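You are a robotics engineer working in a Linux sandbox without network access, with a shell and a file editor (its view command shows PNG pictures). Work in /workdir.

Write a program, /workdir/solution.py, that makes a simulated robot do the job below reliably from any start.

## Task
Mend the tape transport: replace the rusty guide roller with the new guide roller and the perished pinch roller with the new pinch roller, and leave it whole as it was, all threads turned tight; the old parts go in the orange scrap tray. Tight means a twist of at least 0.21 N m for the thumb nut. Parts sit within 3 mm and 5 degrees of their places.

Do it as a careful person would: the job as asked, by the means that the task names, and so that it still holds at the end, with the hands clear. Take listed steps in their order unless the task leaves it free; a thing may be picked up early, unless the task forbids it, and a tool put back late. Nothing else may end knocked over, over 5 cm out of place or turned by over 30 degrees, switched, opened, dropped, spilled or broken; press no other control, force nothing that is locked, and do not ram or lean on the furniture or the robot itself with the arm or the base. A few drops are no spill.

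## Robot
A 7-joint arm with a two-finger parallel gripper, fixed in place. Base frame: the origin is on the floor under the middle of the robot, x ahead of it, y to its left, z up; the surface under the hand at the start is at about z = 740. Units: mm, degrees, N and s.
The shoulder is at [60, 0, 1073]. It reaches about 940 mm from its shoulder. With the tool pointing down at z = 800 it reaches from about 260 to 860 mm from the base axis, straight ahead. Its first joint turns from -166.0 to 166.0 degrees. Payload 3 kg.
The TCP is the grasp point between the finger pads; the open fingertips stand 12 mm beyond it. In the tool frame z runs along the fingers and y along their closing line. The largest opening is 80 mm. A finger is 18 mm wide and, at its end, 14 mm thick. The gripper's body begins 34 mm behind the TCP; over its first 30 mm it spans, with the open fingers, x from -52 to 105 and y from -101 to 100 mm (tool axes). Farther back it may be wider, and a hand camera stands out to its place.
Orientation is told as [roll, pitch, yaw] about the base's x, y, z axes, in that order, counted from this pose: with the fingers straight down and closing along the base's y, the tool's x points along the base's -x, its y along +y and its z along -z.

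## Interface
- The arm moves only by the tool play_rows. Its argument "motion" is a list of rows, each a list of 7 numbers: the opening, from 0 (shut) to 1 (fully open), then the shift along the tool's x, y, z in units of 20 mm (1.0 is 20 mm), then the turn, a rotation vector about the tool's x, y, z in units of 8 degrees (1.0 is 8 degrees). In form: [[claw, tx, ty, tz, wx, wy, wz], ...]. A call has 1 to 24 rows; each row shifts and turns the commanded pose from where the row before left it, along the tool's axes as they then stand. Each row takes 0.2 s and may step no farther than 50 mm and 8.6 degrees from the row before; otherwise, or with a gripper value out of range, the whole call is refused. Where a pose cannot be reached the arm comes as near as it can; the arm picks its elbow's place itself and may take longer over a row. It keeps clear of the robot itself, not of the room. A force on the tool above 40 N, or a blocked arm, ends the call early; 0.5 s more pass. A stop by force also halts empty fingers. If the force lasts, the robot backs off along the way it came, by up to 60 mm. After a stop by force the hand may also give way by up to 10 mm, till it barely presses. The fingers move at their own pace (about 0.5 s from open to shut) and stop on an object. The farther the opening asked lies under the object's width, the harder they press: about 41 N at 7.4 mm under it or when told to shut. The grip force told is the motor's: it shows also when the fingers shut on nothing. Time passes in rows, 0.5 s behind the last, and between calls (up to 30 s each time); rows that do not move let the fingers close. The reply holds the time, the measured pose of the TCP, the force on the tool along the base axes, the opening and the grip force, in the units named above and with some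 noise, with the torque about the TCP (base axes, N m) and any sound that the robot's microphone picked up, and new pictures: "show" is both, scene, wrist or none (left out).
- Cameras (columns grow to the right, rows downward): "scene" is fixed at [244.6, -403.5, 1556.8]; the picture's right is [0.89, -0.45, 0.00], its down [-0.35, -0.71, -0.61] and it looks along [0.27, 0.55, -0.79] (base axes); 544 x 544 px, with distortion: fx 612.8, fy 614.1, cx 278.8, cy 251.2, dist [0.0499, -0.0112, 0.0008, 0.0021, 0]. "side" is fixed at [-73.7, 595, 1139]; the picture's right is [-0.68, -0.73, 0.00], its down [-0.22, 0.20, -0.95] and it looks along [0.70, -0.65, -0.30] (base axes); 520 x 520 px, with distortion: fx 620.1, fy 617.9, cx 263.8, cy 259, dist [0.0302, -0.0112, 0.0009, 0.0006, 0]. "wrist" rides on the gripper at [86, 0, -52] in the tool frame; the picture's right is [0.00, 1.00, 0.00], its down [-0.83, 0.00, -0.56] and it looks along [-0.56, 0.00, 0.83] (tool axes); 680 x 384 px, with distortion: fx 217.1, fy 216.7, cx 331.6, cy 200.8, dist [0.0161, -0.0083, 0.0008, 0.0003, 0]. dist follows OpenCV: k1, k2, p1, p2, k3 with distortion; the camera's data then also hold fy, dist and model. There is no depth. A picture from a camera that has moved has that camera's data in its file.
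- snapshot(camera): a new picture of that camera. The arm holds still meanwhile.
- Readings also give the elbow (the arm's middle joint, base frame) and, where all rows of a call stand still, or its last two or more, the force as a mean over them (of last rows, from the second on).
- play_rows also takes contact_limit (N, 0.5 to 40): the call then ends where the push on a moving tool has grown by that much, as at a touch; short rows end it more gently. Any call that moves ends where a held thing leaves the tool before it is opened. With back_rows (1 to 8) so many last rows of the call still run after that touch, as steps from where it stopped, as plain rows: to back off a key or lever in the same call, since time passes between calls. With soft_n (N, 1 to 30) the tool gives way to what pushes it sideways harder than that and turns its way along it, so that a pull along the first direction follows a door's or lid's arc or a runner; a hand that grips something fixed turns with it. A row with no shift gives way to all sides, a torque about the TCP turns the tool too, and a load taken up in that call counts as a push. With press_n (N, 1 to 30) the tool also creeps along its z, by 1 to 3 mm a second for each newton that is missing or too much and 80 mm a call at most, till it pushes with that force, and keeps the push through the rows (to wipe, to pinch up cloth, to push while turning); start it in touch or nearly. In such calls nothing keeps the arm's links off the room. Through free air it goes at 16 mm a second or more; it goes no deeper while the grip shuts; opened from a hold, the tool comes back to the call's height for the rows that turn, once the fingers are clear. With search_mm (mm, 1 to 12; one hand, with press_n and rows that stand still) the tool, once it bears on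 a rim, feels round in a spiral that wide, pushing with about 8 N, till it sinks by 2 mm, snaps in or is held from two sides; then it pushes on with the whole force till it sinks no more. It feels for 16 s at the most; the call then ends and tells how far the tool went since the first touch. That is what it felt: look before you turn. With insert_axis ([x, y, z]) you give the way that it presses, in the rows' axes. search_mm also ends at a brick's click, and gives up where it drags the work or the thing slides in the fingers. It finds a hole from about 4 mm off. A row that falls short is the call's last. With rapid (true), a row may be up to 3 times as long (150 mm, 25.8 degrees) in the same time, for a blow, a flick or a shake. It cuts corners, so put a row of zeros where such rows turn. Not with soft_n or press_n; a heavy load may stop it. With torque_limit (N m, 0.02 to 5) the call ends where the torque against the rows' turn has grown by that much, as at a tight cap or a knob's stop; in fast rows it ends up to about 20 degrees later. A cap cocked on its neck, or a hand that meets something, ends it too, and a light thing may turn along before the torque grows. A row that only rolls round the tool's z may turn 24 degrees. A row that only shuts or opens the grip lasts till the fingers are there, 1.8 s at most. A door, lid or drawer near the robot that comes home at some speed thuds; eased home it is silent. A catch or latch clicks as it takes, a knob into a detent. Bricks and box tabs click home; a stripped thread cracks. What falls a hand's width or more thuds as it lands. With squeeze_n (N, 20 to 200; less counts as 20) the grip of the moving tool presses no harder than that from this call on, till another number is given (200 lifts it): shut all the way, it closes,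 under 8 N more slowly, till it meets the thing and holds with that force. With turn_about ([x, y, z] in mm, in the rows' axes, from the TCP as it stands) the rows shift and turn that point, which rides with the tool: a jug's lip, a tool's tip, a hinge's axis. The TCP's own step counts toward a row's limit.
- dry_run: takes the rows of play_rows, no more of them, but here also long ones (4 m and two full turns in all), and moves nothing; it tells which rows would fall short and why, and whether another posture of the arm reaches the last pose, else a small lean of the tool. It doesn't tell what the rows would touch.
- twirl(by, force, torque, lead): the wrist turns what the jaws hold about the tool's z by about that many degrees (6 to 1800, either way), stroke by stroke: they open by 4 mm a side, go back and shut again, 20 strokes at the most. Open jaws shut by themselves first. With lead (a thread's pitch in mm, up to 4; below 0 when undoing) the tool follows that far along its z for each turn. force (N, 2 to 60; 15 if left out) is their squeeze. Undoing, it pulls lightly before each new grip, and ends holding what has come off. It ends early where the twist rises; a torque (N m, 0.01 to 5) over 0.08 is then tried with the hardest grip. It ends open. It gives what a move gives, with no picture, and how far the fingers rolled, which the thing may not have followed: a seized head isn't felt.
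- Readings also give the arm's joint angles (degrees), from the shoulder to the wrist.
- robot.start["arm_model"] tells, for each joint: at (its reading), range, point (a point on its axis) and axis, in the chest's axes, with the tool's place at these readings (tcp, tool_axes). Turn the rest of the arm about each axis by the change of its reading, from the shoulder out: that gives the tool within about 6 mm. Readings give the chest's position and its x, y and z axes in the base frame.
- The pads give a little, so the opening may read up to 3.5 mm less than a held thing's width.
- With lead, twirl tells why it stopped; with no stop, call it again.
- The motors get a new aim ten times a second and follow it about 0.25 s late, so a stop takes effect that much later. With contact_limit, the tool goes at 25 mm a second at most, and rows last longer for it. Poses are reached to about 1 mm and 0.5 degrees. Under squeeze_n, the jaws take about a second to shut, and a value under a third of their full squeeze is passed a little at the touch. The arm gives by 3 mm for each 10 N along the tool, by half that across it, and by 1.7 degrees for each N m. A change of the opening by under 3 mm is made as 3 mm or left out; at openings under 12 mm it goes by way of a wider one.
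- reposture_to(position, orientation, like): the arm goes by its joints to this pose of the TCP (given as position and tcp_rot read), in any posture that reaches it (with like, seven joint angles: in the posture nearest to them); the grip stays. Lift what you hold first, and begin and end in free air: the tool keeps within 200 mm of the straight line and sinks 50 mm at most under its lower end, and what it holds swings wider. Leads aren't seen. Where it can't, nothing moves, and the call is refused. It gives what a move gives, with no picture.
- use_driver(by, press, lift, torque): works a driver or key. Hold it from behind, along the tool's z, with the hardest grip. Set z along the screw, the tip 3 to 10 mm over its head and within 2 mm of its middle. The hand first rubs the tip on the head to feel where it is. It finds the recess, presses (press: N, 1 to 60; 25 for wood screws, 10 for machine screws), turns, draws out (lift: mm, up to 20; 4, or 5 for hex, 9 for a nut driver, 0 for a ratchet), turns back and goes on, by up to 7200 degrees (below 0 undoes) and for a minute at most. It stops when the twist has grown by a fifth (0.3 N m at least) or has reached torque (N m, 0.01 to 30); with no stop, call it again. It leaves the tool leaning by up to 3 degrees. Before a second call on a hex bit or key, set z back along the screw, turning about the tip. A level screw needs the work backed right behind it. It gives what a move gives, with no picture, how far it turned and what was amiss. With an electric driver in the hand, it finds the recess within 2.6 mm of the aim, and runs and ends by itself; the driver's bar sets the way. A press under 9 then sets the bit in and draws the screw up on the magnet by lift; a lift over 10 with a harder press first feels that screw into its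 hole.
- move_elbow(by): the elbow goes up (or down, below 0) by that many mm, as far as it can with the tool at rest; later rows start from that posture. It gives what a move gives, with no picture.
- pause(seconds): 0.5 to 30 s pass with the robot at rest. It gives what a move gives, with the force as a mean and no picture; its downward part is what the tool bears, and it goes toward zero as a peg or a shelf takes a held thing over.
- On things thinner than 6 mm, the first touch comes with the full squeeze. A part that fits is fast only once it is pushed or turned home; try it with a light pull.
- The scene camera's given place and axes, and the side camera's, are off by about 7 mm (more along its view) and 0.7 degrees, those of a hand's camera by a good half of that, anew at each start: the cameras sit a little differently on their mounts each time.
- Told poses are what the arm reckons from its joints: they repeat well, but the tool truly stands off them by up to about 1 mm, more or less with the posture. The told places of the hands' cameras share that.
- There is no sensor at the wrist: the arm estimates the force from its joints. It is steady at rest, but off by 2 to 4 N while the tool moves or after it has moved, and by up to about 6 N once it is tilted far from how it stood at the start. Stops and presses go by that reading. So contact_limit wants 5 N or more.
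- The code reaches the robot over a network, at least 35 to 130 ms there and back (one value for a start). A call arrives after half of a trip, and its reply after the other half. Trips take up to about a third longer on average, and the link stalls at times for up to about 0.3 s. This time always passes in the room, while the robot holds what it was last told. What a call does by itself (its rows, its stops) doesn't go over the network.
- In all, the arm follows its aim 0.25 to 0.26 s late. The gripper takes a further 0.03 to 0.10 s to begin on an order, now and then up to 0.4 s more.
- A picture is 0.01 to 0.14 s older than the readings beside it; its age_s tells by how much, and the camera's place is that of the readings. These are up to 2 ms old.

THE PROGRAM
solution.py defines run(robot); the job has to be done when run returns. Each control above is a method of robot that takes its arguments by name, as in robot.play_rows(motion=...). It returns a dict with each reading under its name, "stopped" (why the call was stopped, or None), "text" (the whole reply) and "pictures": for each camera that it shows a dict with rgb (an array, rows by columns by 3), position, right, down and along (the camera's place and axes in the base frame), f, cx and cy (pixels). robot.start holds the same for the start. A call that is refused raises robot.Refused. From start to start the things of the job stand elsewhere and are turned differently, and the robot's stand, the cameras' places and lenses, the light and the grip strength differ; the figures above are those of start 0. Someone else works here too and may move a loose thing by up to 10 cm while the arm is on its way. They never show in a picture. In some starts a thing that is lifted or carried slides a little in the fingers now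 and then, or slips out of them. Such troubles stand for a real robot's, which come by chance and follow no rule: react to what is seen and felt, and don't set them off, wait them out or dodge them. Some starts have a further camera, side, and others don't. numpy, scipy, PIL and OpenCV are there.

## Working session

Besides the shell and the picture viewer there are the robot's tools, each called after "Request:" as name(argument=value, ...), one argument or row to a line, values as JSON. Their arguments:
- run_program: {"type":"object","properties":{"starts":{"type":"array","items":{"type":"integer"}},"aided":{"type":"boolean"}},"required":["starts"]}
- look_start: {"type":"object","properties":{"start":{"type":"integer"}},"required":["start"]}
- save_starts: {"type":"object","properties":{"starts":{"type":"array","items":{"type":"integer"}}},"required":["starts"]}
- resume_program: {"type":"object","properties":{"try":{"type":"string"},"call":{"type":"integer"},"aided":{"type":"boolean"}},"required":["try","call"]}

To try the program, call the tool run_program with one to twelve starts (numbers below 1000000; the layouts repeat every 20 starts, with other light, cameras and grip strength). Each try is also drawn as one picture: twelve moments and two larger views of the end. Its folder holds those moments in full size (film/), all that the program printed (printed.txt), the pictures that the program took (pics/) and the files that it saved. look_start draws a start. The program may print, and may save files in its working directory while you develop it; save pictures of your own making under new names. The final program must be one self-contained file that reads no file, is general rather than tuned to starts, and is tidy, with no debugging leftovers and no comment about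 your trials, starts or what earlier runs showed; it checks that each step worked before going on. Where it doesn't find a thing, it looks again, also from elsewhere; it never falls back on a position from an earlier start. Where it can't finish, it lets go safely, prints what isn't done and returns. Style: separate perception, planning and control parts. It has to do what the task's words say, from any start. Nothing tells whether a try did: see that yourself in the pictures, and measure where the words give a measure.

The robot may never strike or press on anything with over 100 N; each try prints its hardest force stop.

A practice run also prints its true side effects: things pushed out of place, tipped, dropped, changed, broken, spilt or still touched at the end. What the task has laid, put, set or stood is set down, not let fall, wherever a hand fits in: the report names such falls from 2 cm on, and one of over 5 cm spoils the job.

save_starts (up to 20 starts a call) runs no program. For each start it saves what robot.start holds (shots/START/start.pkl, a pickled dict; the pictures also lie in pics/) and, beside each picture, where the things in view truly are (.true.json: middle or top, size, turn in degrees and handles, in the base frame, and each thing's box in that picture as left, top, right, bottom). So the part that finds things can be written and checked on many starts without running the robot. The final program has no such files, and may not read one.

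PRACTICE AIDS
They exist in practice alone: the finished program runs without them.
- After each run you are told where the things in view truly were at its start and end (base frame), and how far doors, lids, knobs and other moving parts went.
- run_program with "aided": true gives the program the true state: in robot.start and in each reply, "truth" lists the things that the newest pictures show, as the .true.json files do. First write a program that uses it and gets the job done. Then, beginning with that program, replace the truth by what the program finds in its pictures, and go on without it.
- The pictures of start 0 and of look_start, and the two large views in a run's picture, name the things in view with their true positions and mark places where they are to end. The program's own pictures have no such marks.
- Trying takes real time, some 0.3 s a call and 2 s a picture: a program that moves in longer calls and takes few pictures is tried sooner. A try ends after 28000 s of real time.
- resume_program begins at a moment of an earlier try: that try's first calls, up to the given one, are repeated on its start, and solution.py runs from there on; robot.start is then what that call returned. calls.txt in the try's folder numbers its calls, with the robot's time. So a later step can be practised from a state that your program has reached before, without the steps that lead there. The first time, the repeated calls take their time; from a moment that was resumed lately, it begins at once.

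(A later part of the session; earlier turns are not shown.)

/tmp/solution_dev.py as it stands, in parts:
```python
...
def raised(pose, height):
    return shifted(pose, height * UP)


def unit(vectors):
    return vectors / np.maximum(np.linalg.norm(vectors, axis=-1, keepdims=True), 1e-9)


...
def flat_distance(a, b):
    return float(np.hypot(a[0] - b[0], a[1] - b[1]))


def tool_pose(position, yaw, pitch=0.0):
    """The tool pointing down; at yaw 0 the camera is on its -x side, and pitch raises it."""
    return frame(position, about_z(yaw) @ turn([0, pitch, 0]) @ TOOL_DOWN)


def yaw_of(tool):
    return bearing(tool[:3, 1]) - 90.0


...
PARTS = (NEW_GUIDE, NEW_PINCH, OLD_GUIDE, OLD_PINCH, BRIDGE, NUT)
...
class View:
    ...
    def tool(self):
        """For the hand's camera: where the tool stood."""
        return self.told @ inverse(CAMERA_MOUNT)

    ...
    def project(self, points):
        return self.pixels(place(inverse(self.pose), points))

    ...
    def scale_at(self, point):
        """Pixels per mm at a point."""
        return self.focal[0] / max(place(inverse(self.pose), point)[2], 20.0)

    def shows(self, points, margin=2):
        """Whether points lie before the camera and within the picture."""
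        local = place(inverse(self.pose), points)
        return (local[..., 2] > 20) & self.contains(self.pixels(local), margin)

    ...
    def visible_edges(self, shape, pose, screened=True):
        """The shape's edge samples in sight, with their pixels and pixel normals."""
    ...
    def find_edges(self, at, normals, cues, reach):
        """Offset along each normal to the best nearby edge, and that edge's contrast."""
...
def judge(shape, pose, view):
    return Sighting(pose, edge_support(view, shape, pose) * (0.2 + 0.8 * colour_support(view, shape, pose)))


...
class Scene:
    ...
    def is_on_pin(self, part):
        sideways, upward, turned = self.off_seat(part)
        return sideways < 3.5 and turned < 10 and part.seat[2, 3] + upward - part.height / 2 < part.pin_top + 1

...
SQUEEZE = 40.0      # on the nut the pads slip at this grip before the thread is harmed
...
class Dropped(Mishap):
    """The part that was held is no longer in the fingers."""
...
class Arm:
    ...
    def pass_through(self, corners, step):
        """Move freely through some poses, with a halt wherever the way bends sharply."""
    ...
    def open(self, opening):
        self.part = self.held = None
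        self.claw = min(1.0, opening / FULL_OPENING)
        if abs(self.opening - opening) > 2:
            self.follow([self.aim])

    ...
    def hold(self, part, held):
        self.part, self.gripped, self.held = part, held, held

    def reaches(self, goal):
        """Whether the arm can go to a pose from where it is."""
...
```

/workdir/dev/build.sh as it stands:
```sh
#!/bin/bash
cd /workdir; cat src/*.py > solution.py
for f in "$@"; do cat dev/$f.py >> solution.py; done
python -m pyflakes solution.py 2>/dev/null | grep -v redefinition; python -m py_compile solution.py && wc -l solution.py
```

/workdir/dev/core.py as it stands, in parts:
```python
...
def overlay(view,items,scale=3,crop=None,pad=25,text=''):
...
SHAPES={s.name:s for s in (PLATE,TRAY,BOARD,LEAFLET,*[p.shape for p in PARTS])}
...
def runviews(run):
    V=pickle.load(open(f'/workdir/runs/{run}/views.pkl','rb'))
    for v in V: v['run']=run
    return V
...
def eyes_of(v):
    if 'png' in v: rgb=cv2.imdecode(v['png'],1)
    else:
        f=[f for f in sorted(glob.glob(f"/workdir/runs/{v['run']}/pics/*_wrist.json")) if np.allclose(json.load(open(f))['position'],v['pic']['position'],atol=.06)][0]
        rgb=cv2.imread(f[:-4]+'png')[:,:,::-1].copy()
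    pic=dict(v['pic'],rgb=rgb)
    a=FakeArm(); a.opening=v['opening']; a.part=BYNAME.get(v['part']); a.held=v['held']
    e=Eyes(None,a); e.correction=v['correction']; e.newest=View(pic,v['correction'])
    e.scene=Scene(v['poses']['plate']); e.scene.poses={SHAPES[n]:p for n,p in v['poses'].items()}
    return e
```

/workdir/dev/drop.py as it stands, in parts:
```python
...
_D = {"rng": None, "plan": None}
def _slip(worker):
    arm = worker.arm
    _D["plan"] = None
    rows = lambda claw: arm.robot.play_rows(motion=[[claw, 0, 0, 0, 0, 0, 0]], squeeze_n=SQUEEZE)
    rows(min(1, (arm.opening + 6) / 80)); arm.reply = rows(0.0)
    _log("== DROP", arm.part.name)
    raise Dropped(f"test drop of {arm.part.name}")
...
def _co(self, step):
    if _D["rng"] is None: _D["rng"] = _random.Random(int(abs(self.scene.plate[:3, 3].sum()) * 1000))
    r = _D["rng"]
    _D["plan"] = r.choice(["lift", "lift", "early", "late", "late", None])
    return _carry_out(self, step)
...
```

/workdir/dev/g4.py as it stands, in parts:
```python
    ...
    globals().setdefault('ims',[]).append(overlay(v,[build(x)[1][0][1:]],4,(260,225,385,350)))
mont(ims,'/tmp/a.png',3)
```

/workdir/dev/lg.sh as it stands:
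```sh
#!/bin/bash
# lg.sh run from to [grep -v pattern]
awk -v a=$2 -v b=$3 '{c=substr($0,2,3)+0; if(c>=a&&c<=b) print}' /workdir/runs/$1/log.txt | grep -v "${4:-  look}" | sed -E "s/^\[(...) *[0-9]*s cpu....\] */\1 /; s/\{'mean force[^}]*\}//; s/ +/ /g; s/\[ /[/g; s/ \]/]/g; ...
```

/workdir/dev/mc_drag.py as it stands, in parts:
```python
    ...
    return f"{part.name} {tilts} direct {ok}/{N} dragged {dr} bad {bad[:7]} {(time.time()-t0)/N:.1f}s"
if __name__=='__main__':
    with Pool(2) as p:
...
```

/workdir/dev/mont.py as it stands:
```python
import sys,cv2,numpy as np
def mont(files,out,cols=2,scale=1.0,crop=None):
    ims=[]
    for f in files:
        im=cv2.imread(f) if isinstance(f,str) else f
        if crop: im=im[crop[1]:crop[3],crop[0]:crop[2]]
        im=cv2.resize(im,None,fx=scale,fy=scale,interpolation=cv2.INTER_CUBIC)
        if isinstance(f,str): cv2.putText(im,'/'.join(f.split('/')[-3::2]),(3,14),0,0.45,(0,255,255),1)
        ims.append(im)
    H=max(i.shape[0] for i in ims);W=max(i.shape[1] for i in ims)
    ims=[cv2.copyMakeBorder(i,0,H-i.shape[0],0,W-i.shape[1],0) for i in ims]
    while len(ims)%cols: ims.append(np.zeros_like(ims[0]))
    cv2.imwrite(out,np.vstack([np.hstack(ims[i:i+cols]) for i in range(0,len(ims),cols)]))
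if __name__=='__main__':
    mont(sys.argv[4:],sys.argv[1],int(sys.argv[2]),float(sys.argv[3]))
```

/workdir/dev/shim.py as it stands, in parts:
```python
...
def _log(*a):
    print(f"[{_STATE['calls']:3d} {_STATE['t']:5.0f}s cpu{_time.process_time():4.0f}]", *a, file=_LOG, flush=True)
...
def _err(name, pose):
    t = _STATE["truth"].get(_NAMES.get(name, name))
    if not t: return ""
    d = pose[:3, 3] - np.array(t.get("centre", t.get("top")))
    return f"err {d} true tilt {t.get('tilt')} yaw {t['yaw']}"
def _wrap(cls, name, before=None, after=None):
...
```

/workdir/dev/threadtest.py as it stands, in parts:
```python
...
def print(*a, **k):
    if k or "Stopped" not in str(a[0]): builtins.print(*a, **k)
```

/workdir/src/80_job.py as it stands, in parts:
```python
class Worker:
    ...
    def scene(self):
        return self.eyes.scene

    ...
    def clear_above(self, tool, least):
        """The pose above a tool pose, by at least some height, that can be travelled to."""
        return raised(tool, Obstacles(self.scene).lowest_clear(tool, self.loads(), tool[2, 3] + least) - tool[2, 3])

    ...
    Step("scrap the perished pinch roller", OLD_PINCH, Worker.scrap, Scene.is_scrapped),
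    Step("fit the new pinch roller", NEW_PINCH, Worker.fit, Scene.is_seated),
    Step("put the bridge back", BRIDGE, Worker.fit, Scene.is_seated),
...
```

Request:
run_program(
  starts=[21,26],
  aided=true,
)

```text
start 21: the program ran to its end; ended at 413 s after 221 calls; force stops 0; side effects: none; picture: runs/028_start21/film.png
truly, at the start (base frame, mm): guide roller middle [212.0, 524.0, 761.0], turned 84.0 degrees; pinch roller middle [304.0, 470.0, 761.0], turned -84.0 degrees; roller bridge middle [425.0, 354.0, 803.0], turned -45.0 degrees; thumb nut middle [425.0, 354.0, 814.0], turned -45.0 degrees; rusty guide roller middle [392.0, 387.0, 786.0], turned -45.0 degrees; perished pinch roller middle [457.0, 322.0, 786.0], turned -45.0 degrees; orange scrap tray top [625.0, 208.0, 744.0], turned -63.0 degrees; roller board middle [288.0, 519.0, 750.0], turned -43.0 degrees
truly, at the end (base frame, mm): guide roller middle [212.0, 524.0, 761.0], turned 84.0 degrees; pinch roller middle [304.0, 470.0, 761.0], turned -84.0 degrees; roller bridge middle [424.0, 346.0, 803.0], turned -39.0 degrees; thumb nut middle [374.0, 262.0, 747.0], turned 80.0 degrees; rusty guide roller middle [389.0, 374.0, 786.0], turned -40.0 degrees; perished pinch roller middle [460.0, 317.0, 786.0], turned -40.0 degrees; orange scrap tray top [625.0, 208.0, 744.0], turned -63.0 degrees; tape transport plate middle [446.0, 372.0, 777.0], turned -38.0 degrees; scrap tray middle [625.0, 208.0, 755.0], turned -63.0 degrees; roller board middle [288.0, 519.0, 750.0], turned -43.0 degrees; tape transport leaflet middle [647.0, 576.0, 873.0], turned -45.0 degrees
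Trying again: test drop.
Trying again: the thumb nut didn't come free.
Trying again: test drop.
Trying again: the thumb nut didn't come free.
The tape transport is mended.
calls 221 time 413.2 cpu 92

start 26: the program ran to its end; ended at 402 s after 219 calls; force stops 0; side effects: none; picture: runs/028_start26/film.png
truly, at the start (base frame, mm): guide roller middle [152.0, 662.0, 761.0], turned 39.0 degrees; pinch roller middle [220.0, 608.0, 761.0], turned 64.0 degrees; roller bridge middle [354.0, 496.0, 803.0], turned -45.0 degrees; thumb nut middle [354.0, 496.0, 814.0], turned -45.0 degrees; rusty guide roller middle [322.0, 528.0, 786.0], turned -45.0 degrees; perished pinch roller middle [387.0, 463.0, 786.0], turned -45.0 degrees; orange scrap tray top [575.0, 310.0, 744.0], turned -64.0 degrees; tape transport plate middle [378.0, 520.0, 777.0], turned -45.0 degrees; roller board middle [225.0, 651.0, 750.0], turned -46.0 degrees
truly, at the end (base frame, mm): guide roller middle [152.0, 662.0, 761.0], turned 39.0 degrees; pinch roller middle [220.0, 608.0, 761.0], turned 64.0 degrees; roller bridge middle [351.0, 489.0, 803.0], turned -41.0 degrees; thumb nut middle [241.0, 423.0, 747.0], turned 170.0 degrees; rusty guide roller middle [316.0, 519.0, 786.0], turned -42.0 degrees; perished pinch roller middle [385.0, 459.0, 786.0], turned -43.0 degrees; orange scrap tray top [575.0, 310.0, 744.0], turned -64.0 degrees; tape transport plate middle [373.0, 515.0, 777.0], turned -41.0 degrees; roller board middle [225.0, 651.0, 750.0], turned -46.0 degrees; scrap tray middle [575.0, 310.0, 755.0], turned -64.0 degrees
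Trying again: test drop.
Trying again: the thumb nut didn't come free.
Trying again: test drop.
Trying again: the thumb nut didn't come free.
The tape transport is mended.
calls 219 time 402.1 cpu 55
```

```bash
cd /workdir; for s in 21 26; do dev/lg.sh 028_start$s 70 300 | grep "play 11 \[\|DROP\|RECOV\|STOP\|see thumb" | cut -c1-100; echo; done
```

```text
 74 play 11 [424.6 354.6 829.8] [0.1 0. -159.7] F [-2.2 0.2 0.9] Tz 0.02 w 26.9 
 78 == DROP
 78 == RECOVER test drop
 81 see thumb nut 0.77 [424.7 355. 820.] tilt 1 yaw -0.0 err [-0.3 1. 0.] tt 0 yaw 74.0 
 84 see thumb nut 0.74 [424.1 354.3 820.8] tilt 0 yaw -45.0 err [-0.9 0.3 0.8] tt 0 yaw 74.0 
 86 see thumb nut 0.73 [424.3 354.4 820.6] tilt 0 yaw -45.0 err [-0.7 0.4 0.6] tt 0 yaw 74.0 
 94 play 11 [425.2 353.4 828.4] [0. -0.2 -159.7] F [-0.2 -2.6 0.4] Tz -0.21 w 27.2 
 99 play 11 [425.8 352.6 828.8] [0.2 0.1 -159.9] F [-0.2 -5.3 0.6] Tz -0.16 w 27.2 
104 play 11 [425.7 350.9 829.8] [0.2 0. -160.] F [-1.3 -5.1 1.] Tz -0.15 w 27.3 
109 play 11 [425.9 349.5 829.8] [0.2 0.2 -160.3] F [-0.8 -2.2 0.7] Tz -0.29 w 27.3 
110 play 3 cont [425.9 349.8 829.9] [0.2 0.2 -160.1] F [0.1 0.1 0.9] Tz -0.02 w 27.2 STOP stopped in
112 == RECOVER the thumb nut didn't come free
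117 see thumb nut 0.74 [424. 349.4 820.3] tilt 1 yaw -161.3 err [-1. 0.4 0.3] tt 0 yaw 82.0 
125 play 11 [425. 349.6 829.1] [-0.1 0. -159.8] F [4.8 -1.6 0.4] Tz 0.0 w 27.1 
129 play 11 [424.7 349.1 830.2] [0.1 0.2 -159.9] F [3.5 0.3 0.3] Tz -0.01 w 26.9 
134 play 11 [424.9 349.2 830.] [0. 0. -160.1] F [0.9 -1.7 0.2] Tz -0.04 w 26.8 
139 play 11 [424.9 348.9 830.6] [0.2 0.2 -160.2] F [0.7 -1.5 0.8] Tz -0.05 w 26.8 
143 == DROP
143 == RECOVER test drop
147 see thumb nut 0.77 [424.5 349.3 820.1] tilt 1 yaw -0.2 err [-0.5 0.3 0.1] tt 0 yaw -32.0 
150 see thumb nut 0.69 [424.6 348.8 820.8] tilt 0 yaw -41.2 err [-0.4 -0.2 0.8] tt 0 yaw -32.0 
152 see thumb nut 0.71 [424.4 348.9 820.5] tilt 0 yaw -41.3 err [-0.6 -0.1 0.5] tt 0 yaw -32.0 
160 play 11 [424.6 348.2 828.8] [0.2 0.1 -161.1] F [0.6 -4.4 0.1] Tz -0.5 w 26.8 
164 play 11 [424.7 347.3 830.1] [0.1 0.1 -161.] F [-0.6 -5.7 0.5] Tz -0.53 w 26.7 
169 play 11 [424.2 346.6 829.8] [0.3 0.3 -161.2] F [0.2 -3.2 1.7] Tz -0.43 w 26.7 
174 play 11 [425.1 345.4 829.6] [0. 0. -161.3] F [-0.4 -2.6 -0.1] Tz -0.49 w 26.6 
175 play 3 cont [425.1 345.9 829.8] [0.1 0. -160.4] F [0.5 -3.7 1.] Tz -0.04 w 26.6 STOP stopped in 
177 == RECOVER the thumb nut didn't come free
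182 see thumb nut 0.79 [423.8 345.7 820.6] tilt 0 yaw -38.5 err [-0.2 0.7 0.6] tt 0 yaw -28.0 
190 play 11 [424.1 345.7 829.3] [0.3 -0.1 -160.4] F [0. -0.6 -0.5] Tz 0.01 w 26.6 
195 play 11 [424.6 345.5 829.5] [0.1 0. -160.1] F [-2.9 -2.4 -0.1] Tz -0.11 w 26.6 
200 play 11 [424.5 345.6 830.3] [0.2 -0.1 -160.2] F [-2.2 -1.2 -0.7] Tz 0.01 w 26.6 
205 play 11 [424.7 345.5 830.3] [0.1 -0.1 -160.4] F [0.6 -1.6 -0.3] Tz -0.02 w 26.5 
214 play 4 cont [373.9 261.6 756.8] [0. -0.1 66.5] F [0.1 -2. 2.3] Tz -0.12 w 26.5 STOP stopped in r
219 see thumb nut 0.83 [373.5 262. 747.6] tilt 0 yaw 69.7 err [-0.5 -0. 0.6] tt 0 yaw 80.0 

 73 play 11 [352.8 493.3 829.6] [0.4 -0.1 -145.1] F [-0.1 0.8 -0.9] Tz 0.02 w 26.4 
 77 == DROP
 77 == RECOVER test drop
 81 see thumb nut 0.79 [353.2 493. 820.1] tilt 0 yaw -45.2 err [0.2 -1. 0.1] tt 0 yaw 81.0 
 84 see thumb nut 0.77 [353. 492.6 820.5] tilt 0 yaw -44.6 err [-0. -1.4 0.5] tt 0 yaw 81.0 
 86 see thumb nut 0.75 [353.1 492.7 820.5] tilt 0 yaw -44.5 err [0.1 -1.3 0.5] tt 0 yaw 81.0 
 94 play 11 [352.3 493. 828.7] [-0.1 0. -145.1] F [0. -1.9 -1.1] Tz 0.12 w 26.8 
 99 play 11 [351.2 491.7 828.7] [0.3 0. -145.] F [-0.7 -2. 1.2] Tz -0.04 w 26.8 
103 play 11 [351.9 491.9 829.9] [0.1 -0.1 -144.8] F [0.6 -0.5 -0.4] Tz -0.02 w 26.8 
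109 play 11 [352.1 491.7 829.] [0.1 0. -145.1] F [-1.1 -0.6 -1.2] Tz -0.24 w 26.8 
110 play 3 cont [352.1 491.7 829.1] [0. 0. -145.2] F [0.6 -0.7 0.4] Tz 0.06 w 26.8 STOP stopped in r
112 == RECOVER the thumb nut didn't come free
116 see thumb nut 0.69 [351.2 490.2 820.1] tilt 0 yaw -42.8 err [0.2 -0.8 0.1] tt 0 yaw 85.0 
124 play 11 [351.4 490.7 828.] [0.2 -0.1 -144.9] F [-0.5 1.4 -2.5] Tz -0.05 w 26.6 
129 play 11 [351.5 490.8 829.] [-0.1 0. -145.] F [1. 0.4 -0.7] Tz -0.06 w 26.6 
134 play 11 [351.6 490.9 829.3] [0. 0.1 -144.9] F [1.2 0.3 -1.] Tz -0.05 w 26.4 
138 play 11 [350.8 490.9 830.9] [0.2 0. -145.1] F [-0.6 0.6 -1.] Tz -0.22 w 26.4 
142 == DROP
142 == RECOVER test drop
145 see thumb nut 0.81 [351.3 490.3 820.4] tilt 0 yaw -42.9 err [0.3 -0.7 0.4] tt 0 yaw -39.0 
148 see thumb nut 0.82 [351.6 490.2 820.3] tilt 0 yaw -42.9 err [0.6 -0.8 0.3] tt 0 yaw -39.0 
150 see thumb nut 0.81 [351.5 490.2 820.3] tilt 0 yaw -42.8 err [0.5 -0.8 0.3] tt 0 yaw -39.0 
159 play 11 [351.2 490.4 828.3] [0.1 0. -145.3] F [-1.2 -0.1 -1.5] Tz -0.13 w 26.6 
163 play 11 [351.6 489.7 829.1] [0. 0.1 -145.4] F [-0.2 -1.4 -1.1] Tz -0.01 w 26.6 
169 play 11 [351.3 489.3 828.9] [0.1 0.1 -145.5] F [0.7 -0.5 -2.] Tz 0.11 w 26.6 
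174 play 11 [351.7 489.5 829.4] [0.4 -0.2 -145.1] F [-1.1 -2.1 -1.2] Tz 0.05 w 26.6 
175 play 3 cont [351.7 489.5 829.4] [0.4 -0.2 -145.4] F [0.7 0.7 -0.3] Tz 0.04 w 26.6 STOP stopped i
177 == RECOVER the thumb nut didn't come free
181 see thumb nut 0.78 [350.5 487.9 820.1] tilt 0 yaw -41.1 err [-0.5 -1.1 0.1] tt 0 yaw -38.0 
189 play 11 [350.8 488.6 828.2] [0.2 -0.3 -145.] F [0. 1.8 -1.2] Tz 0.06 w 26.4 
193 play 11 [350.3 488.3 829.8] [0.3 0. -145.1] F [-0.3 -0.6 -0.8] Tz -0.13 w 26.4 
198 play 11 [351.1 488.8 829.5] [0.4 0. -145.2] F [-0.7 0.4 -1.2] Tz -0.03 w 26.4 
203 play 11 [350.4 488.5 829.3] [0.2 0.1 -145.1] F [-4.2 -0.9 -0.2] Tz -0.05 w 26.4 
212 play 4 cont [240.2 423.1 756.7] [0.1 0.1 -176.2] F [-0.1 -0.4 0.1] Tz -0.01 w 26.4 STOP stopped 
217 see thumb nut 0.81 [240.3 422.3 747.3] tilt 0 yaw 168.2 err [-0.7 -0.7 0.3] tt 0 yaw 170.0 
```

```bash
cd /workdir/dev; python - <<'E'
s=open('drop.py').read()
s=s.replace('''    rows = lambda claw''','''    if arm.part.round and _D["rng"].random() < 0.85:
        base = arm.aim
        goal = tool_pose(base[:3, 3], yaw_of(base), _D["rng"].uniform(55, 68))
        goal = worker.clear_above(goal, 0.0)
        up = raised(base, goal[2, 3] - base[2, 3] + 30)
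        if arm.reaches(goal):
            arm.pass_through([up, raised(goal, 30), goal], 15.0)
            rows = lambda claw: arm.robot.play_rows(motion=[[claw, 0, 0, 0, 0, 0, 0]], squeeze_n=SQUEEZE)
            part, held = arm.part, arm.held
            arm.open(arm.opening + 8); arm.pass_through([raised(goal, 30), up], 15.0)
            arm.hold(part, held); arm.reply = rows(0.0); arm.claw = 0
            _log("== DROP tilted", arm.part.name)
            raise Dropped(f"test drop of {arm.part.name}")
    rows = lambda claw''',1)
s=s.replace('r.choice(["lift", "lift", "early", "late", "late", None])','r.choice(["early", "early", "late", "late", None])')
open('drop2.py','w').write(s)
E
./build.sh shim drop2
```

```text
2173 solution.py
```

Request:
run_program(
  starts=[22,25,29,31],
  aided=true,
)

```text
start 22: the program ran to its end; ended at 952 s after 545 calls; force stops 1, the hardest at 40 N; side effects: none; picture: runs/029_start22/film.png
truly, at the start (base frame, mm): guide roller middle [513.0, 262.0, 761.0], turned 150.0 degrees; pinch roller middle [501.0, 156.0, 758.0], turned -127.0 degrees; roller bridge middle [501.0, 0.0, 803.0], turned -90.0 degrees; thumb nut middle [501.0, 0.0, 814.0], turned -90.0 degrees; rusty guide roller middle [501.0, 46.0, 786.0], turned -90.0 degrees; perished pinch roller middle [501.0, -46.0, 786.0], turned -90.0 degrees; orange scrap tray top [533.0, -254.0, 744.0], turned -93.0 degrees; roller board middle [525.0, 230.0, 750.0], turned -90.0 degrees
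truly, at the end (base frame, mm): guide roller middle [500.0, 45.0, 786.0], turned 142.0 degrees; pinch roller middle [500.0, -46.0, 786.0], turned -49.0 degrees; roller bridge middle [500.0, 0.0, 803.0], turned -90.0 degrees; thumb nut middle [500.0, 0.0, 814.0], turned 168.0 degrees; rusty guide roller middle [532.0, -286.0, 760.0], turned -178.0 degrees; perished pinch roller middle [533.0, -226.0, 764.0], turned -180.0 degrees; orange scrap tray top [533.0, -255.0, 744.0], turned -93.0 degrees; scrap tray middle [533.0, -255.0, 755.0], turned -93.0 degrees; tape transport plate middle [534.0, 0.0, 777.0], turned -90.0 degrees; red patch lead middle [679.0, -435.0, 743.0]; pole board middle [600.0, -341.0, 653.0], turned -90.0 degrees; pole piece middle [542.0, -407.0, 665.0], turned -90.0 degrees; red patch plug middle [794.0, -415.0, 747.0], turned -90.0 degrees; tape transport leaflet middle [815.0, 0.0, 873.0], turned -90.0 degrees; blue patch lead middle [679.0, -505.0, 743.0]; red patch plug middle [794.0, -455.0, 747.0], turned -90.0 degrees
Trying again: the arm was stopped on its way.
Trying again: the thumb nut left the fingers.
The tape transport is mended.
calls 545 time 952.2 cpu 218

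start 25: the program ran to its end; ended at 1060 s after 599 calls; force stops 0; side effects: none; picture: runs/029_start25/film.png
truly, at the start (base frame, mm): guide roller middle [475.0, 259.0, 761.0], turned -61.0 degrees; pinch roller middle [462.0, 349.0, 758.0], turned 117.0 degrees; roller bridge middle [501.0, 50.0, 803.0], turned -90.0 degrees; thumb nut middle [501.0, 50.0, 814.0], turned -90.0 degrees; rusty guide roller middle [501.0, 96.0, 786.0], turned -90.0 degrees; perished pinch roller middle [501.0, 4.0, 786.0], turned -90.0 degrees; orange scrap tray top [523.0, -206.0, 744.0], turned -105.0 degrees; tape transport plate middle [535.0, 50.0, 777.0], turned -90.0 degrees; roller board middle [521.0, 309.0, 750.0], turned -91.0 degrees; tape transport leaflet middle [815.0, 50.0, 873.0], turned -90.0 degrees
truly, at the end (base frame, mm): guide roller middle [499.0, 95.0, 786.0], turned 3.0 degrees; pinch roller middle [500.0, 3.0, 786.0], turned 81.0 degrees; roller bridge middle [499.0, 49.0, 803.0], turned -90.0 degrees; thumb nut middle [499.0, 49.0, 814.0], turned -132.0 degrees; rusty guide roller middle [533.0, -169.0, 760.0], turned 1.0 degrees; perished pinch roller middle [515.0, -239.0, 764.0], turned -15.0 degrees; orange scrap tray top [523.0, -206.0, 744.0], turned -105.0 degrees; scrap tray middle [523.0, -206.0, 755.0], turned -105.0 degrees; red patch lead middle [679.0, -385.0, 743.0]; blue patch lead middle [679.0, -455.0, 743.0]; tape transport plate middle [533.0, 49.0, 777.0], turned -90.0 degrees; red patch plug middle [794.0, -365.0, 747.0], turned -90.0 degrees; blue patch plug middle [794.0, -475.0, 747.0], turned -90.0 degrees; tape transport leaflet middle [815.0, 50.0, 873.0], turned -90.0 degrees
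Trying again: the rusty guide roller isn't where it was.
Trying again: the roller bridge left the fingers.
The tape transport is mended.
calls 599 time 1059.6 cpu 227

start 29: the program ran to its end; ended at 860 s after 329 calls; force stops 0; side effects: tt guide on the floor; picture: runs/029_start29/film.png
truly, at the start (base frame, mm): guide roller middle [256.0, 546.0, 761.0], turned -47.0 degrees; pinch roller middle [200.0, 597.0, 759.0], turned 54.0 degrees; roller bridge middle [425.0, 425.0, 803.0], turned -45.0 degrees; thumb nut middle [425.0, 425.0, 814.0], turned -45.0 degrees; rusty guide roller middle [392.0, 458.0, 786.0], turned -45.0 degrees; perished pinch roller middle [457.0, 393.0, 786.0], turned -45.0 degrees; orange scrap tray top [642.0, 250.0, 744.0], turned -62.0 degrees; tape transport plate middle [449.0, 449.0, 777.0], turned -45.0 degrees; scrap tray middle [642.0, 250.0, 755.0], turned -62.0 degrees
truly, at the end (base frame, mm): guide roller middle [505.0, 302.0, 16.0], turned 21.0 degrees; pinch roller middle [200.0, 597.0, 759.0], turned 54.0 degrees; roller bridge middle [311.0, 354.0, 744.0], turned -44.0 degrees; thumb nut middle [417.0, 290.0, 747.0], turned 78.0 degrees; rusty guide roller middle [629.0, 276.0, 756.0], turned 24.0 degrees; perished pinch roller middle [457.0, 392.0, 786.0], turned -45.0 degrees; orange scrap tray top [642.0, 250.0, 744.0], turned -62.0 degrees; tape transport plate middle [448.0, 448.0, 777.0], turned -45.0 degrees; tape transport leaflet middle [647.0, 647.0, 873.0], turned -45.0 degrees; roller board middle [276.0, 596.0, 750.0], turned -49.0 degrees
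Trying again: the new guide roller isn't where it was.
Trying again: the new guide roller isn't where it was.
Trying again: the new guide roller isn't where it was.
Trying again: the new guide roller isn't where it was.
Trying again: the hand doesn't fit round the new guide roller.
Trying again: the hand doesn't fit round the new guide roller.
Trying again: the hand doesn't fit round the new guide roller.
Trying again: the hand doesn't fit round the new guide roller.
Trying again: the hand doesn't fit round the new guide roller.
Stopped: the new guide roller couldn't be brought to its place. Not done: fit the new guide roller; scrap the perished pinch rolle
calls 329 time 860.1 cpu 405

start 31: the program ran to its end; ended at 1041 s after 587 calls; force stops 0; side effects: tt nut on the floor; picture: runs/029_start31/film.png
truly, at the start (base frame, mm): guide roller middle [472.0, 334.0, 761.0], turned -86.0 degrees; pinch roller middle [529.0, 303.0, 761.0], turned -89.0 degrees; roller bridge middle [501.0, 100.0, 803.0], turned -90.0 degrees; thumb nut middle [501.0, 100.0, 814.0], turned -90.0 degrees; rusty guide roller middle [501.0, 146.0, 786.0], turned -90.0 degrees; perished pinch roller middle [501.0, 54.0, 786.0], turned -90.0 degrees; orange scrap tray top [542.0, -159.0, 744.0], turned -100.0 degrees; roller board middle [518.0, 333.0, 750.0], turned -89.0 degrees; tape transport plate middle [535.0, 100.0, 777.0], turned -90.0 degrees
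truly, at the end (base frame, mm): guide roller middle [500.0, 146.0, 786.0], turned 55.0 degrees; pinch roller middle [500.0, 54.0, 786.0], turned -40.0 degrees; roller bridge middle [500.0, 100.0, 803.0], turned -90.0 degrees; thumb nut middle [-219.0, 540.0, 14.0], turned -40.0 degrees; rusty guide roller middle [548.0, -131.0, 756.0], turned -89.0 degrees; perished pinch roller middle [539.0, -170.0, 756.0], turned -90.0 degrees; orange scrap tray top [542.0, -159.0, 744.0], turned -100.0 degrees; roller board middle [518.0, 332.0, 750.0], turned -89.0 degrees; tape transport plate middle [534.0, 100.0, 777.0], turned -90.0 degrees; tape transport leaflet middle [815.0, 100.0, 873.0], turned -90.0 degrees
Trying again: the thumb nut isn't where it was.
Trying again: the hand doesn't fit round the thumb nut.
Trying again: the hand doesn't fit round the thumb nut.
Trying again: the hand doesn't fit round the thumb nut.
Trying again: the hand doesn't fit round the thumb nut.
Trying again: the hand doesn't fit round the thumb nut.
Trying again: the thumb nut isn't where it was.
Trying again: the fingers missed the thumb nut.
Trying again: the fingers missed the thumb nut.
Stopped: the thumb nut couldn't be brought to its place. Not done: screw the thumb nut tight; make sure that the rusty guide rolle
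calls 587 time 1040.8 cpu 312
```

```bash
cd /workdir; f() { grep -h "see $2\|RECOVER\|DROP\|DRAG\|held $2\|40 N" runs/$1/log.txt | awk -v a=$3 '{c=substr($0,2,3)+0; if(c>=a) print}' | grep -v "REJECTED" | sed -E "s/^\[(...) *[0-9]*s cpu....\] */\1 /; s/ +/ /g; s/\[ /[/g; s/true tilt/tt/; s/moved.*err/err/" | cut -c1-140; }; f 029_start29 "new guide" 170 | head -30; echo; f 029_start31 "thumb nut" 340 | head -42
```

```text
170 held new guide roller 0.74 [1. -0.1 8.2] skew 0.2 err [-0.3 0.4 0.7] tt 0 yaw -47.0
176 == DROP tilted new guide roller
176 == RECOVER test drop of new guide roller
179 see new guide roller 0.43 [344.5 532.9 770.6] tilt 55 yaw -133.6 err [-160.5 230.9 754.6] tt 90 yaw 21.0 
184 see new guide roller 0.45 [341.5 533.7 758.5] tilt 62 yaw -138.8 err [-163.5 231.7 742.5] tt 90 yaw 21.0 
192 == RECOVER the new guide roller isn't where it was
194 see new guide roller 0.42 [270. 551.2 776.6] tilt 85 yaw 133.4 err [-235. 249.2 760.6] tt 90 yaw 21.0 
198 see new guide roller 0.45 [262.6 551.9 777.2] tilt 77 yaw 129.0 err [-242.4 249.9 761.2] tt 90 yaw 21.0 
205 == RECOVER the new guide roller isn't where it was
207 see new guide roller 0.47 [204.8 575.8 790.6] tilt 31 yaw -39.0 err [-300.2 273.8 774.6] tt 90 yaw 21.0 
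213 see new guide roller 0.52 [249.1 561.3 762.1] tilt 80 yaw 131.9 err [-255.9 259.3 746.1] tt 90 yaw 21.0 
220 see new guide roller 0.47 [381.1 448.4 779.3] tilt 77 yaw 135.5 err [-123.9 146.4 763.3] tt 90 yaw 21.0 
226 see new guide roller 0.46 [252.8 568.3 762.7] tilt 80 yaw 129.9 err [-252.2 266.3 746.7] tt 90 yaw 21.0 
228 see new guide roller 0.48 [243.9 577. 764.1] tilt 78 yaw 128.6 err [-261.1 275. 748.1] tt 90 yaw 21.0 
236 == RECOVER the new guide roller isn't where it was
238 see new guide roller 0.51 [202.2 580. 791.8] tilt 30 yaw -46.9 err [-302.8 278. 775.8] tt 90 yaw 21.0 
245 see new guide roller 0.44 [299.9 541.3 779.7] tilt 90 yaw 41.1 err [-205.1 239.3 763.7] tt 90 yaw 21.0 
253 see new guide roller 0.51 [358.8 536.4 783.5] tilt 53 yaw 45.2 err [-146.2 234.4 767.5] tt 90 yaw 21.0 
259 see new guide roller 0.54 [247.7 568.3 763.9] tilt 82 yaw 131.0 err [-257.3 266.3 747.9] tt 90 yaw 21.0 
261 see new guide roller 0.49 [239.9 575.9 763.9] tilt 78 yaw 131.0 err [-265.1 273.9 747.9] tt 90 yaw 21.0 
270 == RECOVER the new guide roller isn't where it was
272 see new guide roller 0.54 [201.5 579.6 792.8] tilt 30 yaw -47.0 err [-303.5 277.6 776.8] tt 90 yaw 21.0 
278 see new guide roller 0.40 [225. 581.3 770.1] tilt 90 yaw 166.7 err [-280. 279.3 754.1] tt 90 yaw 21.0 
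285 see new guide roller 0.52 [341.6 519.2 784.2] tilt 53 yaw 45.2 err [-163.4 217.2 768.2] tt 90 yaw 21.0 
292 see new guide roller 0.44 [240.6 574. 760.1] tilt 88 yaw 145.8 err [-264.4 272. 744.1] tt 90 yaw 21.0 
298 see new guide roller 0.63 [93.1 750.6 754.6] tilt 83 yaw 85.9 err [-411.9 448.6 738.6] tt 90 yaw 21.0 
304 see new guide roller 0.53 [234.4 558.5 760.1] tilt 55 yaw 133.6 err [-270.6 256.5 744.1] tt 90 yaw 21.0 
310 see new guide roller 0.55 [197.2 847.5 756.9] tilt 88 yaw 91.4 err [-307.8 545.5 740.9] tt 90 yaw 21.0 
316 see new guide roller 0.57 [483.5 660.3 773.8] tilt 50 yaw 132.4 err [-21.5 358.3 757.8] tt 90 yaw 21.0 
318 see new guide roller 0.70 [486.6 663.8 773.4] tilt 57 yaw 135.9 err [-18.4 361.8 757.4] tt 90 yaw 21.0 

387 == DROP roller bridge
387 == RECOVER test drop of roller bridge
395 == DRAG roller bridge
405 == DRAG roller bridge
475 see thumb nut 0.54 [433.9 215. 743.4] tilt 1 yaw -93.4 err [0.9 -0. -3.6] tt 180 yaw -127.0 
477 see thumb nut 0.50 [434.8 214.9 741.4] tilt 2 yaw -93.2 err [1.8 -0.1 -5.6] tt 180 yaw -127.0 
485 held thumb nut 0.32 [2.1 -0. 10. ] skew 0.9 err [-0.2 -0.3 -3.9] tt 180 yaw -127.0
491 == DROP tilted thumb nut
491 == RECOVER test drop of thumb nut
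495 see thumb nut 0.53 [534.7 260.8 764.1] tilt 58 yaw -173.0 err [753.7 -279.2 750.1] tt 90 yaw -40.0 
504 see thumb nut 0.45 [480. 298.6 765.3] tilt 87 yaw -86.5 err [699. -241.4 751.3] tt 90 yaw -40.0 
515 see thumb nut 0.50 [515.3 269.3 760.8] tilt 87 yaw -178.7 err [734.3 -270.7 746.8] tt 90 yaw -40.0 
524 see thumb nut 0.61 [461.9 290.2 766.5] tilt 59 yaw 84.2 err [680.9 -249.8 752.5] tt 90 yaw -40.0 
526 see thumb nut 0.57 [472.7 299.5 754.8] tilt 55 yaw 89.9 err [691.7 -240.5 740.8] tt 90 yaw -40.0 
533 == RECOVER the thumb nut isn't where it was
535 see thumb nut 0.51 [473.7 352.7 762.4] tilt 104 yaw -90.8 err [692.7 -187.3 748.4] tt 90 yaw -40.0 
537 see thumb nut 0.55 [475.8 354. 759.5] tilt 120 yaw -82.7 err [694.8 -186. 745.5] tt 90 yaw -40.0 
540 see thumb nut 0.46 [482. 359.7 749. ] tilt 132 yaw -80.8 err [701. -180.3 735. ] tt 90 yaw -40.0 
540 == DRAG thumb nut
540 == RECOVER the hand doesn't fit round the thumb nut
542 see thumb nut 0.63 [476.2 360.5 744.6] tilt 125 yaw -81.8 err [695.2 -179.5 730.6] tt 90 yaw -40.0 
542 == DRAG thumb nut
542 == RECOVER the hand doesn't fit round the thumb nut
544 see thumb nut 0.62 [478. 360.3 742.8] tilt 129 yaw -80.7 err [697. -179.7 728.8] tt 90 yaw -40.0 
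544 == DRAG thumb nut
544 == RECOVER the hand doesn't fit round the thumb nut
546 see thumb nut 0.64 [477.2 357.1 743.8] tilt 129 yaw -81.3 err [696.2 -182.9 729.8] tt 90 yaw -40.0 
546 == DRAG thumb nut
546 == RECOVER the hand doesn't fit round the thumb nut
548 see thumb nut 0.61 [477.1 357.4 742.2] tilt 124 yaw -75.3 err [696.1 -182.6 728.2] tt 90 yaw -40.0 
548 == DRAG thumb nut
548 == RECOVER the hand doesn't fit round the thumb nut
552 == RECOVER the thumb nut isn't where it was
554 see thumb nut 0.47 [470.5 286.3 775.4] tilt 100 yaw -90.6 err [689.5 -253.7 761.4] tt 90 yaw -40.0 
556 see thumb nut 0.53 [471.9 295.8 767.4] tilt 121 yaw -96.8 err [690.9 -244.2 753.4] tt 90 yaw -40.0 
559 see thumb nut 0.51 [464.8 301. 763.6] tilt 134 yaw -99.3 err [683.8 -239. 749.6] tt 90 yaw -40.0 
565 == RECOVER the fingers missed the thumb nut
573 see thumb nut 0.50 [475.8 300.9 757.8] tilt 128 yaw -98.2 err [694.8 -239.1 743.8] tt 90 yaw -40.0 
578 see thumb nut 0.59 [479.3 300.1 753.2] tilt 125 yaw -91.3 err [698.3 -239.9 739.2] tt 90 yaw -40.0 
580 see thumb nut 0.64 [480. 300.2 753.3] tilt 125 yaw -84.8 err [699. -239.8 739.3] tt 90 yaw -40.0 
```

```bash
cd /workdir/dev; cat > fp.py <<'E'
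"""collect true and false sightings from logs: (run, view index, part, pose)"""
from core import *
from multiprocessing import Pool
import re
cv2.setNumThreads(1)
N={"new guide roller": "guide roller", "new pinch roller": "pinch roller"}
def collect(run):
    V=runviews(run); out=[]
    for k,v in enumerate(V[:-1]):
        if v['correction'] is None: continue
        for p in PARTS:
            a,b=v['poses'].get(p.name),V[k+1]['poses'].get(p.name)
            t=v['truth'].get(N.get(p.name,p.name))
            if b is None or (a is not None and np.allclose(a,b)) or v['part']==p.name or V[k+1]['part']==p.name: continue
            e=eyes_of(v); view=e.view
            if not view.shows(b[:3,3]) or flat_distance(b[:3,3],view.tool[:3,3])>200: continue
            e.scene.poses[p.shape]=b
            if e.scene.is_on_pin(p): continue
            view=e.view
            s=judge(p.shape,b,view).score
            if s<0.3: continue
            err=np.linalg.norm(b[:3,3]-t['centre']) if t else 999
            if err<5 or err>25: out.append((run,k,p.name,b,err<5,s))
    return out
if __name__=='__main__':
    runs=[d.split('/')[-2] for d in sorted(glob.glob('/workdir/runs/02[2479]_*/views.pkl'))]
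    with Pool(2) as p: R=sum(p.map(collect,runs),[])
    pickle.dump(R,open('/tmp/fp.pkl','wb'))
    for p in PARTS:
        for tr in (True,False):
            s=[r[5] for r in R if r[2]==p.name and r[4]==tr]
            if s: print(p.name,tr,len(s),np.percentile(s,[0,10,50,90,100]))
    ims=[]
    F=[r for r in R if not r[4] and r[5]>0.47]
    for run,k,name,b,tr,s in F[::max(1,len(F)//24)][:24]:
        e=eyes_of(runviews(run)[k]); c=e.view.project(b[:3,3]); r=int(32*e.view.scale_at(b[:3,3]))
        im=overlay(e.view,[(SHAPES[name],b)],3); im=cv2.copyMakeBorder(im,600,600,600,600,0)
        x,y=(c*3).astype(int)+600; im=cv2.resize(im[y-3*r:y+3*r,x-3*r:x+3*r],(200,200)); cv2.putText(im,f"{name[:9]} {s:.2f}",(2,12),0,0.45,(0,255,255),1); ims.append(im)
    ims+=[0*ims[0]]*(24-len(ims))
    cv2.imwrite('/tmp/a.png',np.vstack([np.hstack(ims[i:i+6]) for i in range(0,24,6)]))
E
OMP_NUM_THREADS=1 python fp.py
```

```text
new guide roller True 52 [0.37 0.53 0.69 0.75 0.88]
new guide roller False 28 [0.4  0.43 0.51 0.59 0.7 ]
new pinch roller True 107 [0.48 0.66 0.81 0.88 0.92]
new pinch roller False 1 [0.34 0.34 0.34 0.34 0.34]
rusty guide roller True 93 [0.3  0.5  0.64 0.74 0.79]
perished pinch roller True 47 [0.44 0.54 0.65 0.76 0.79]
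perished pinch roller False 6 [0.32 0.32 0.39 0.47 0.48]
roller bridge True 77 [0.42 0.61 0.75 0.86 0.91]
thumb nut True 70 [0.54 0.63 0.73 0.79 0.82]
thumb nut False 18 [0.35 0.45 0.53 0.61 0.63]
```

View /tmp/a.png

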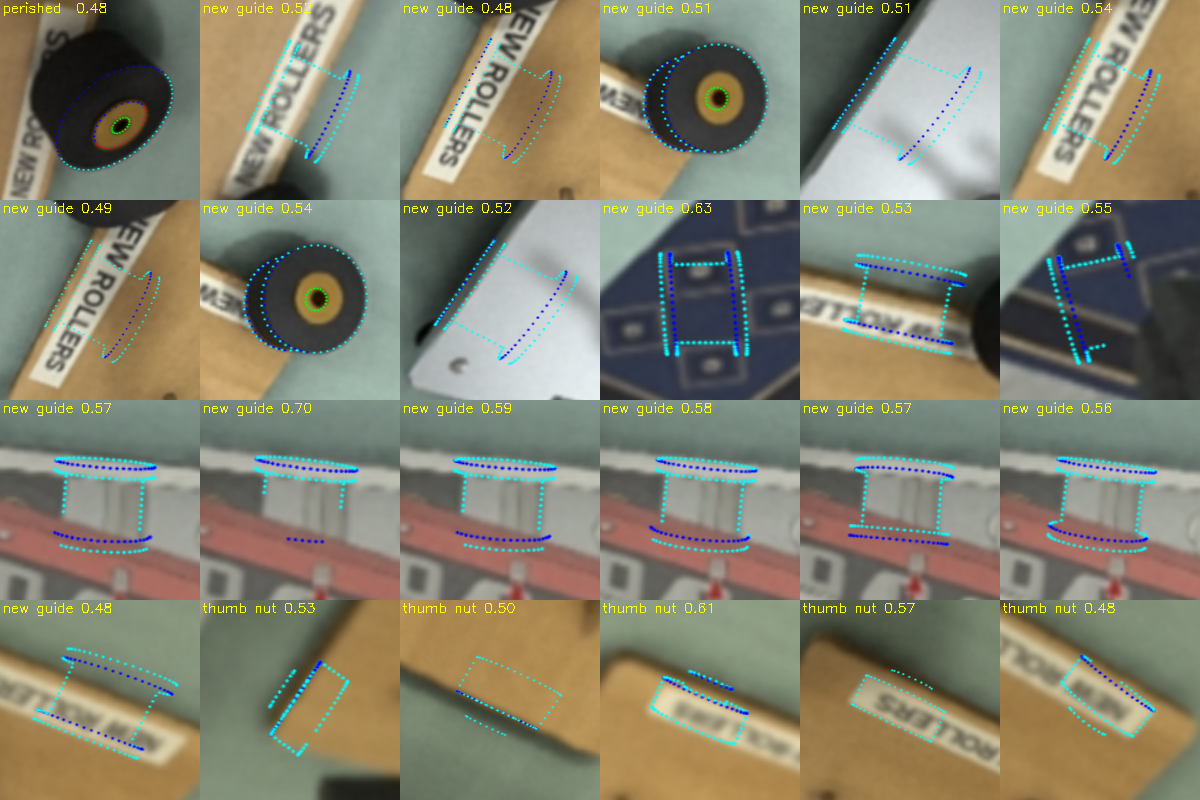

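```bash
cd /workdir/dev; cat > /tmp/f2.py <<'E'
from core import *
R=pickle.load(open('/tmp/fp.pkl','rb')); out={}
cache={}
for run,k,name,b,tr,s in R:
    if name=='roller bridge': continue
    if run not in cache: cache={run:runviews(run)}
    e=eyes_of(cache[run][k]); view=e.view; shape=SHAPES[name]
    edges, at, normals = view.visible_edges(shape, b)
    offsets, contrast = view.find_edges(at, normals, edges.cue, 2.0)
    found = contrast ** 2 / (contrast ** 2 + 25) * np.exp(-0.5 * (offsets / 0.8) ** 2)
    bore=np.hypot(*edges.points[:,:2].T)<4
    bs=found[bore].sum()/max(bore.sum(),15)
    cos=abs(unit(view.eye-b[:3,3])@b[:3,2])
    out.setdefault((name,tr),[]).append((s,bs,cos,s*(0.6+0.4*min(bs/0.6,1))))
for k,v in sorted(out.items()):
    v=np.array(v); print(k,len(v),'bore',np.percentile(v[:,1],[0,5,25,50,90,100]),'new',np.percentile(v[:,3],[0,5,25,50,90,100]))
    if k[1]: print('    low:',[tuple(round(float(x),2) for x in r[:3]) for r in v if r[1]<0.45][:10])
    else: print('    high:',[tuple(round(float(x),2) for x in r[:3]) for r in v if r[3]>0.42][:10])
E
PYTHONPATH=.:$PYTHONPATH python /tmp/f2.py
```

```text
('new guide roller', np.False_) 28 bore [0.   0.   0.   0.   0.12 0.45] new [0.24 0.25 0.27 0.31 0.42 0.48]
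    high: [(0.47, 0.45, 0.9), (0.51, 0.41, 0.93), (0.54, 0.45, 0.94)]
('new guide roller', np.True_) 52 bore [0.   0.62 0.8  0.89 0.94 0.97] new [0.22 0.48 0.62 0.69 0.75 0.88]
    low: [(0.37, 0.0, 0.75), (0.55, 0.33, 0.41)]
('new pinch roller', np.False_) 1 bore [0. 0. 0. 0. 0. 0.] new [0.21 0.21 0.21 0.21 0.21 0.21]
    high: []
('new pinch roller', np.True_) 107 bore [0.   0.53 0.86 0.92 0.97 0.99] new [0.34 0.56 0.74 0.81 0.88 0.92]
    low: [(0.57, 0.0, 0.2), (0.68, 0.0, 0.05), (0.73, 0.0, 0.06)]
('perished pinch roller', np.False_) 6 bore [0.   0.   0.   0.41 0.89 0.9 ] new [0.19 0.19 0.2  0.32 0.47 0.48]
    high: [(0.47, 0.88, 0.87), (0.48, 0.9, 0.63), (0.45, 0.82, 0.87)]
('perished pinch roller', np.True_) 47 bore [0.   0.   0.82 0.91 0.97 0.98] new [0.27 0.33 0.58 0.63 0.76 0.79]
    low: [(0.44, 0.0, 0.1), (0.65, 0.0, 0.05), (0.68, 0.0, 0.07), (0.49, 0.0, 0.07), (0.62, 0.0, 0.0), (0.53, 0.0, 0.04)]
('rusty guide roller', np.True_) 93 bore [0.   0.   0.74 0.88 0.95 0.97] new [0.23 0.31 0.51 0.63 0.74 0.79]
    low: [(0.38, 0.0, 0.8), (0.53, 0.0, 0.83), (0.52, 0.0, 0.82), (0.63, 0.0, 0.06), (0.68, 0.0, 0.07), (0.57, 0.0, 0.22), (0.59, 0.0, 0.19), (0.54, 0.0, 0.06), (0.54, 0.07, 0.25), (0.63, 0.44, 0.29)]
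('thumb nut', np.False_) 18 bore [0. 0. 0. 0. 0. 0.] new [0.21 0.26 0.29 0.32 0.37 0.38]
    high: []
('thumb nut', np.True_) 70 bore [0.03 0.74 0.88 0.93 0.97 0.99] new [0.34 0.59 0.68 0.73 0.79 0.82]
    low: [(0.66, 0.44, 0.99), (0.54, 0.03, 0.79)]
```

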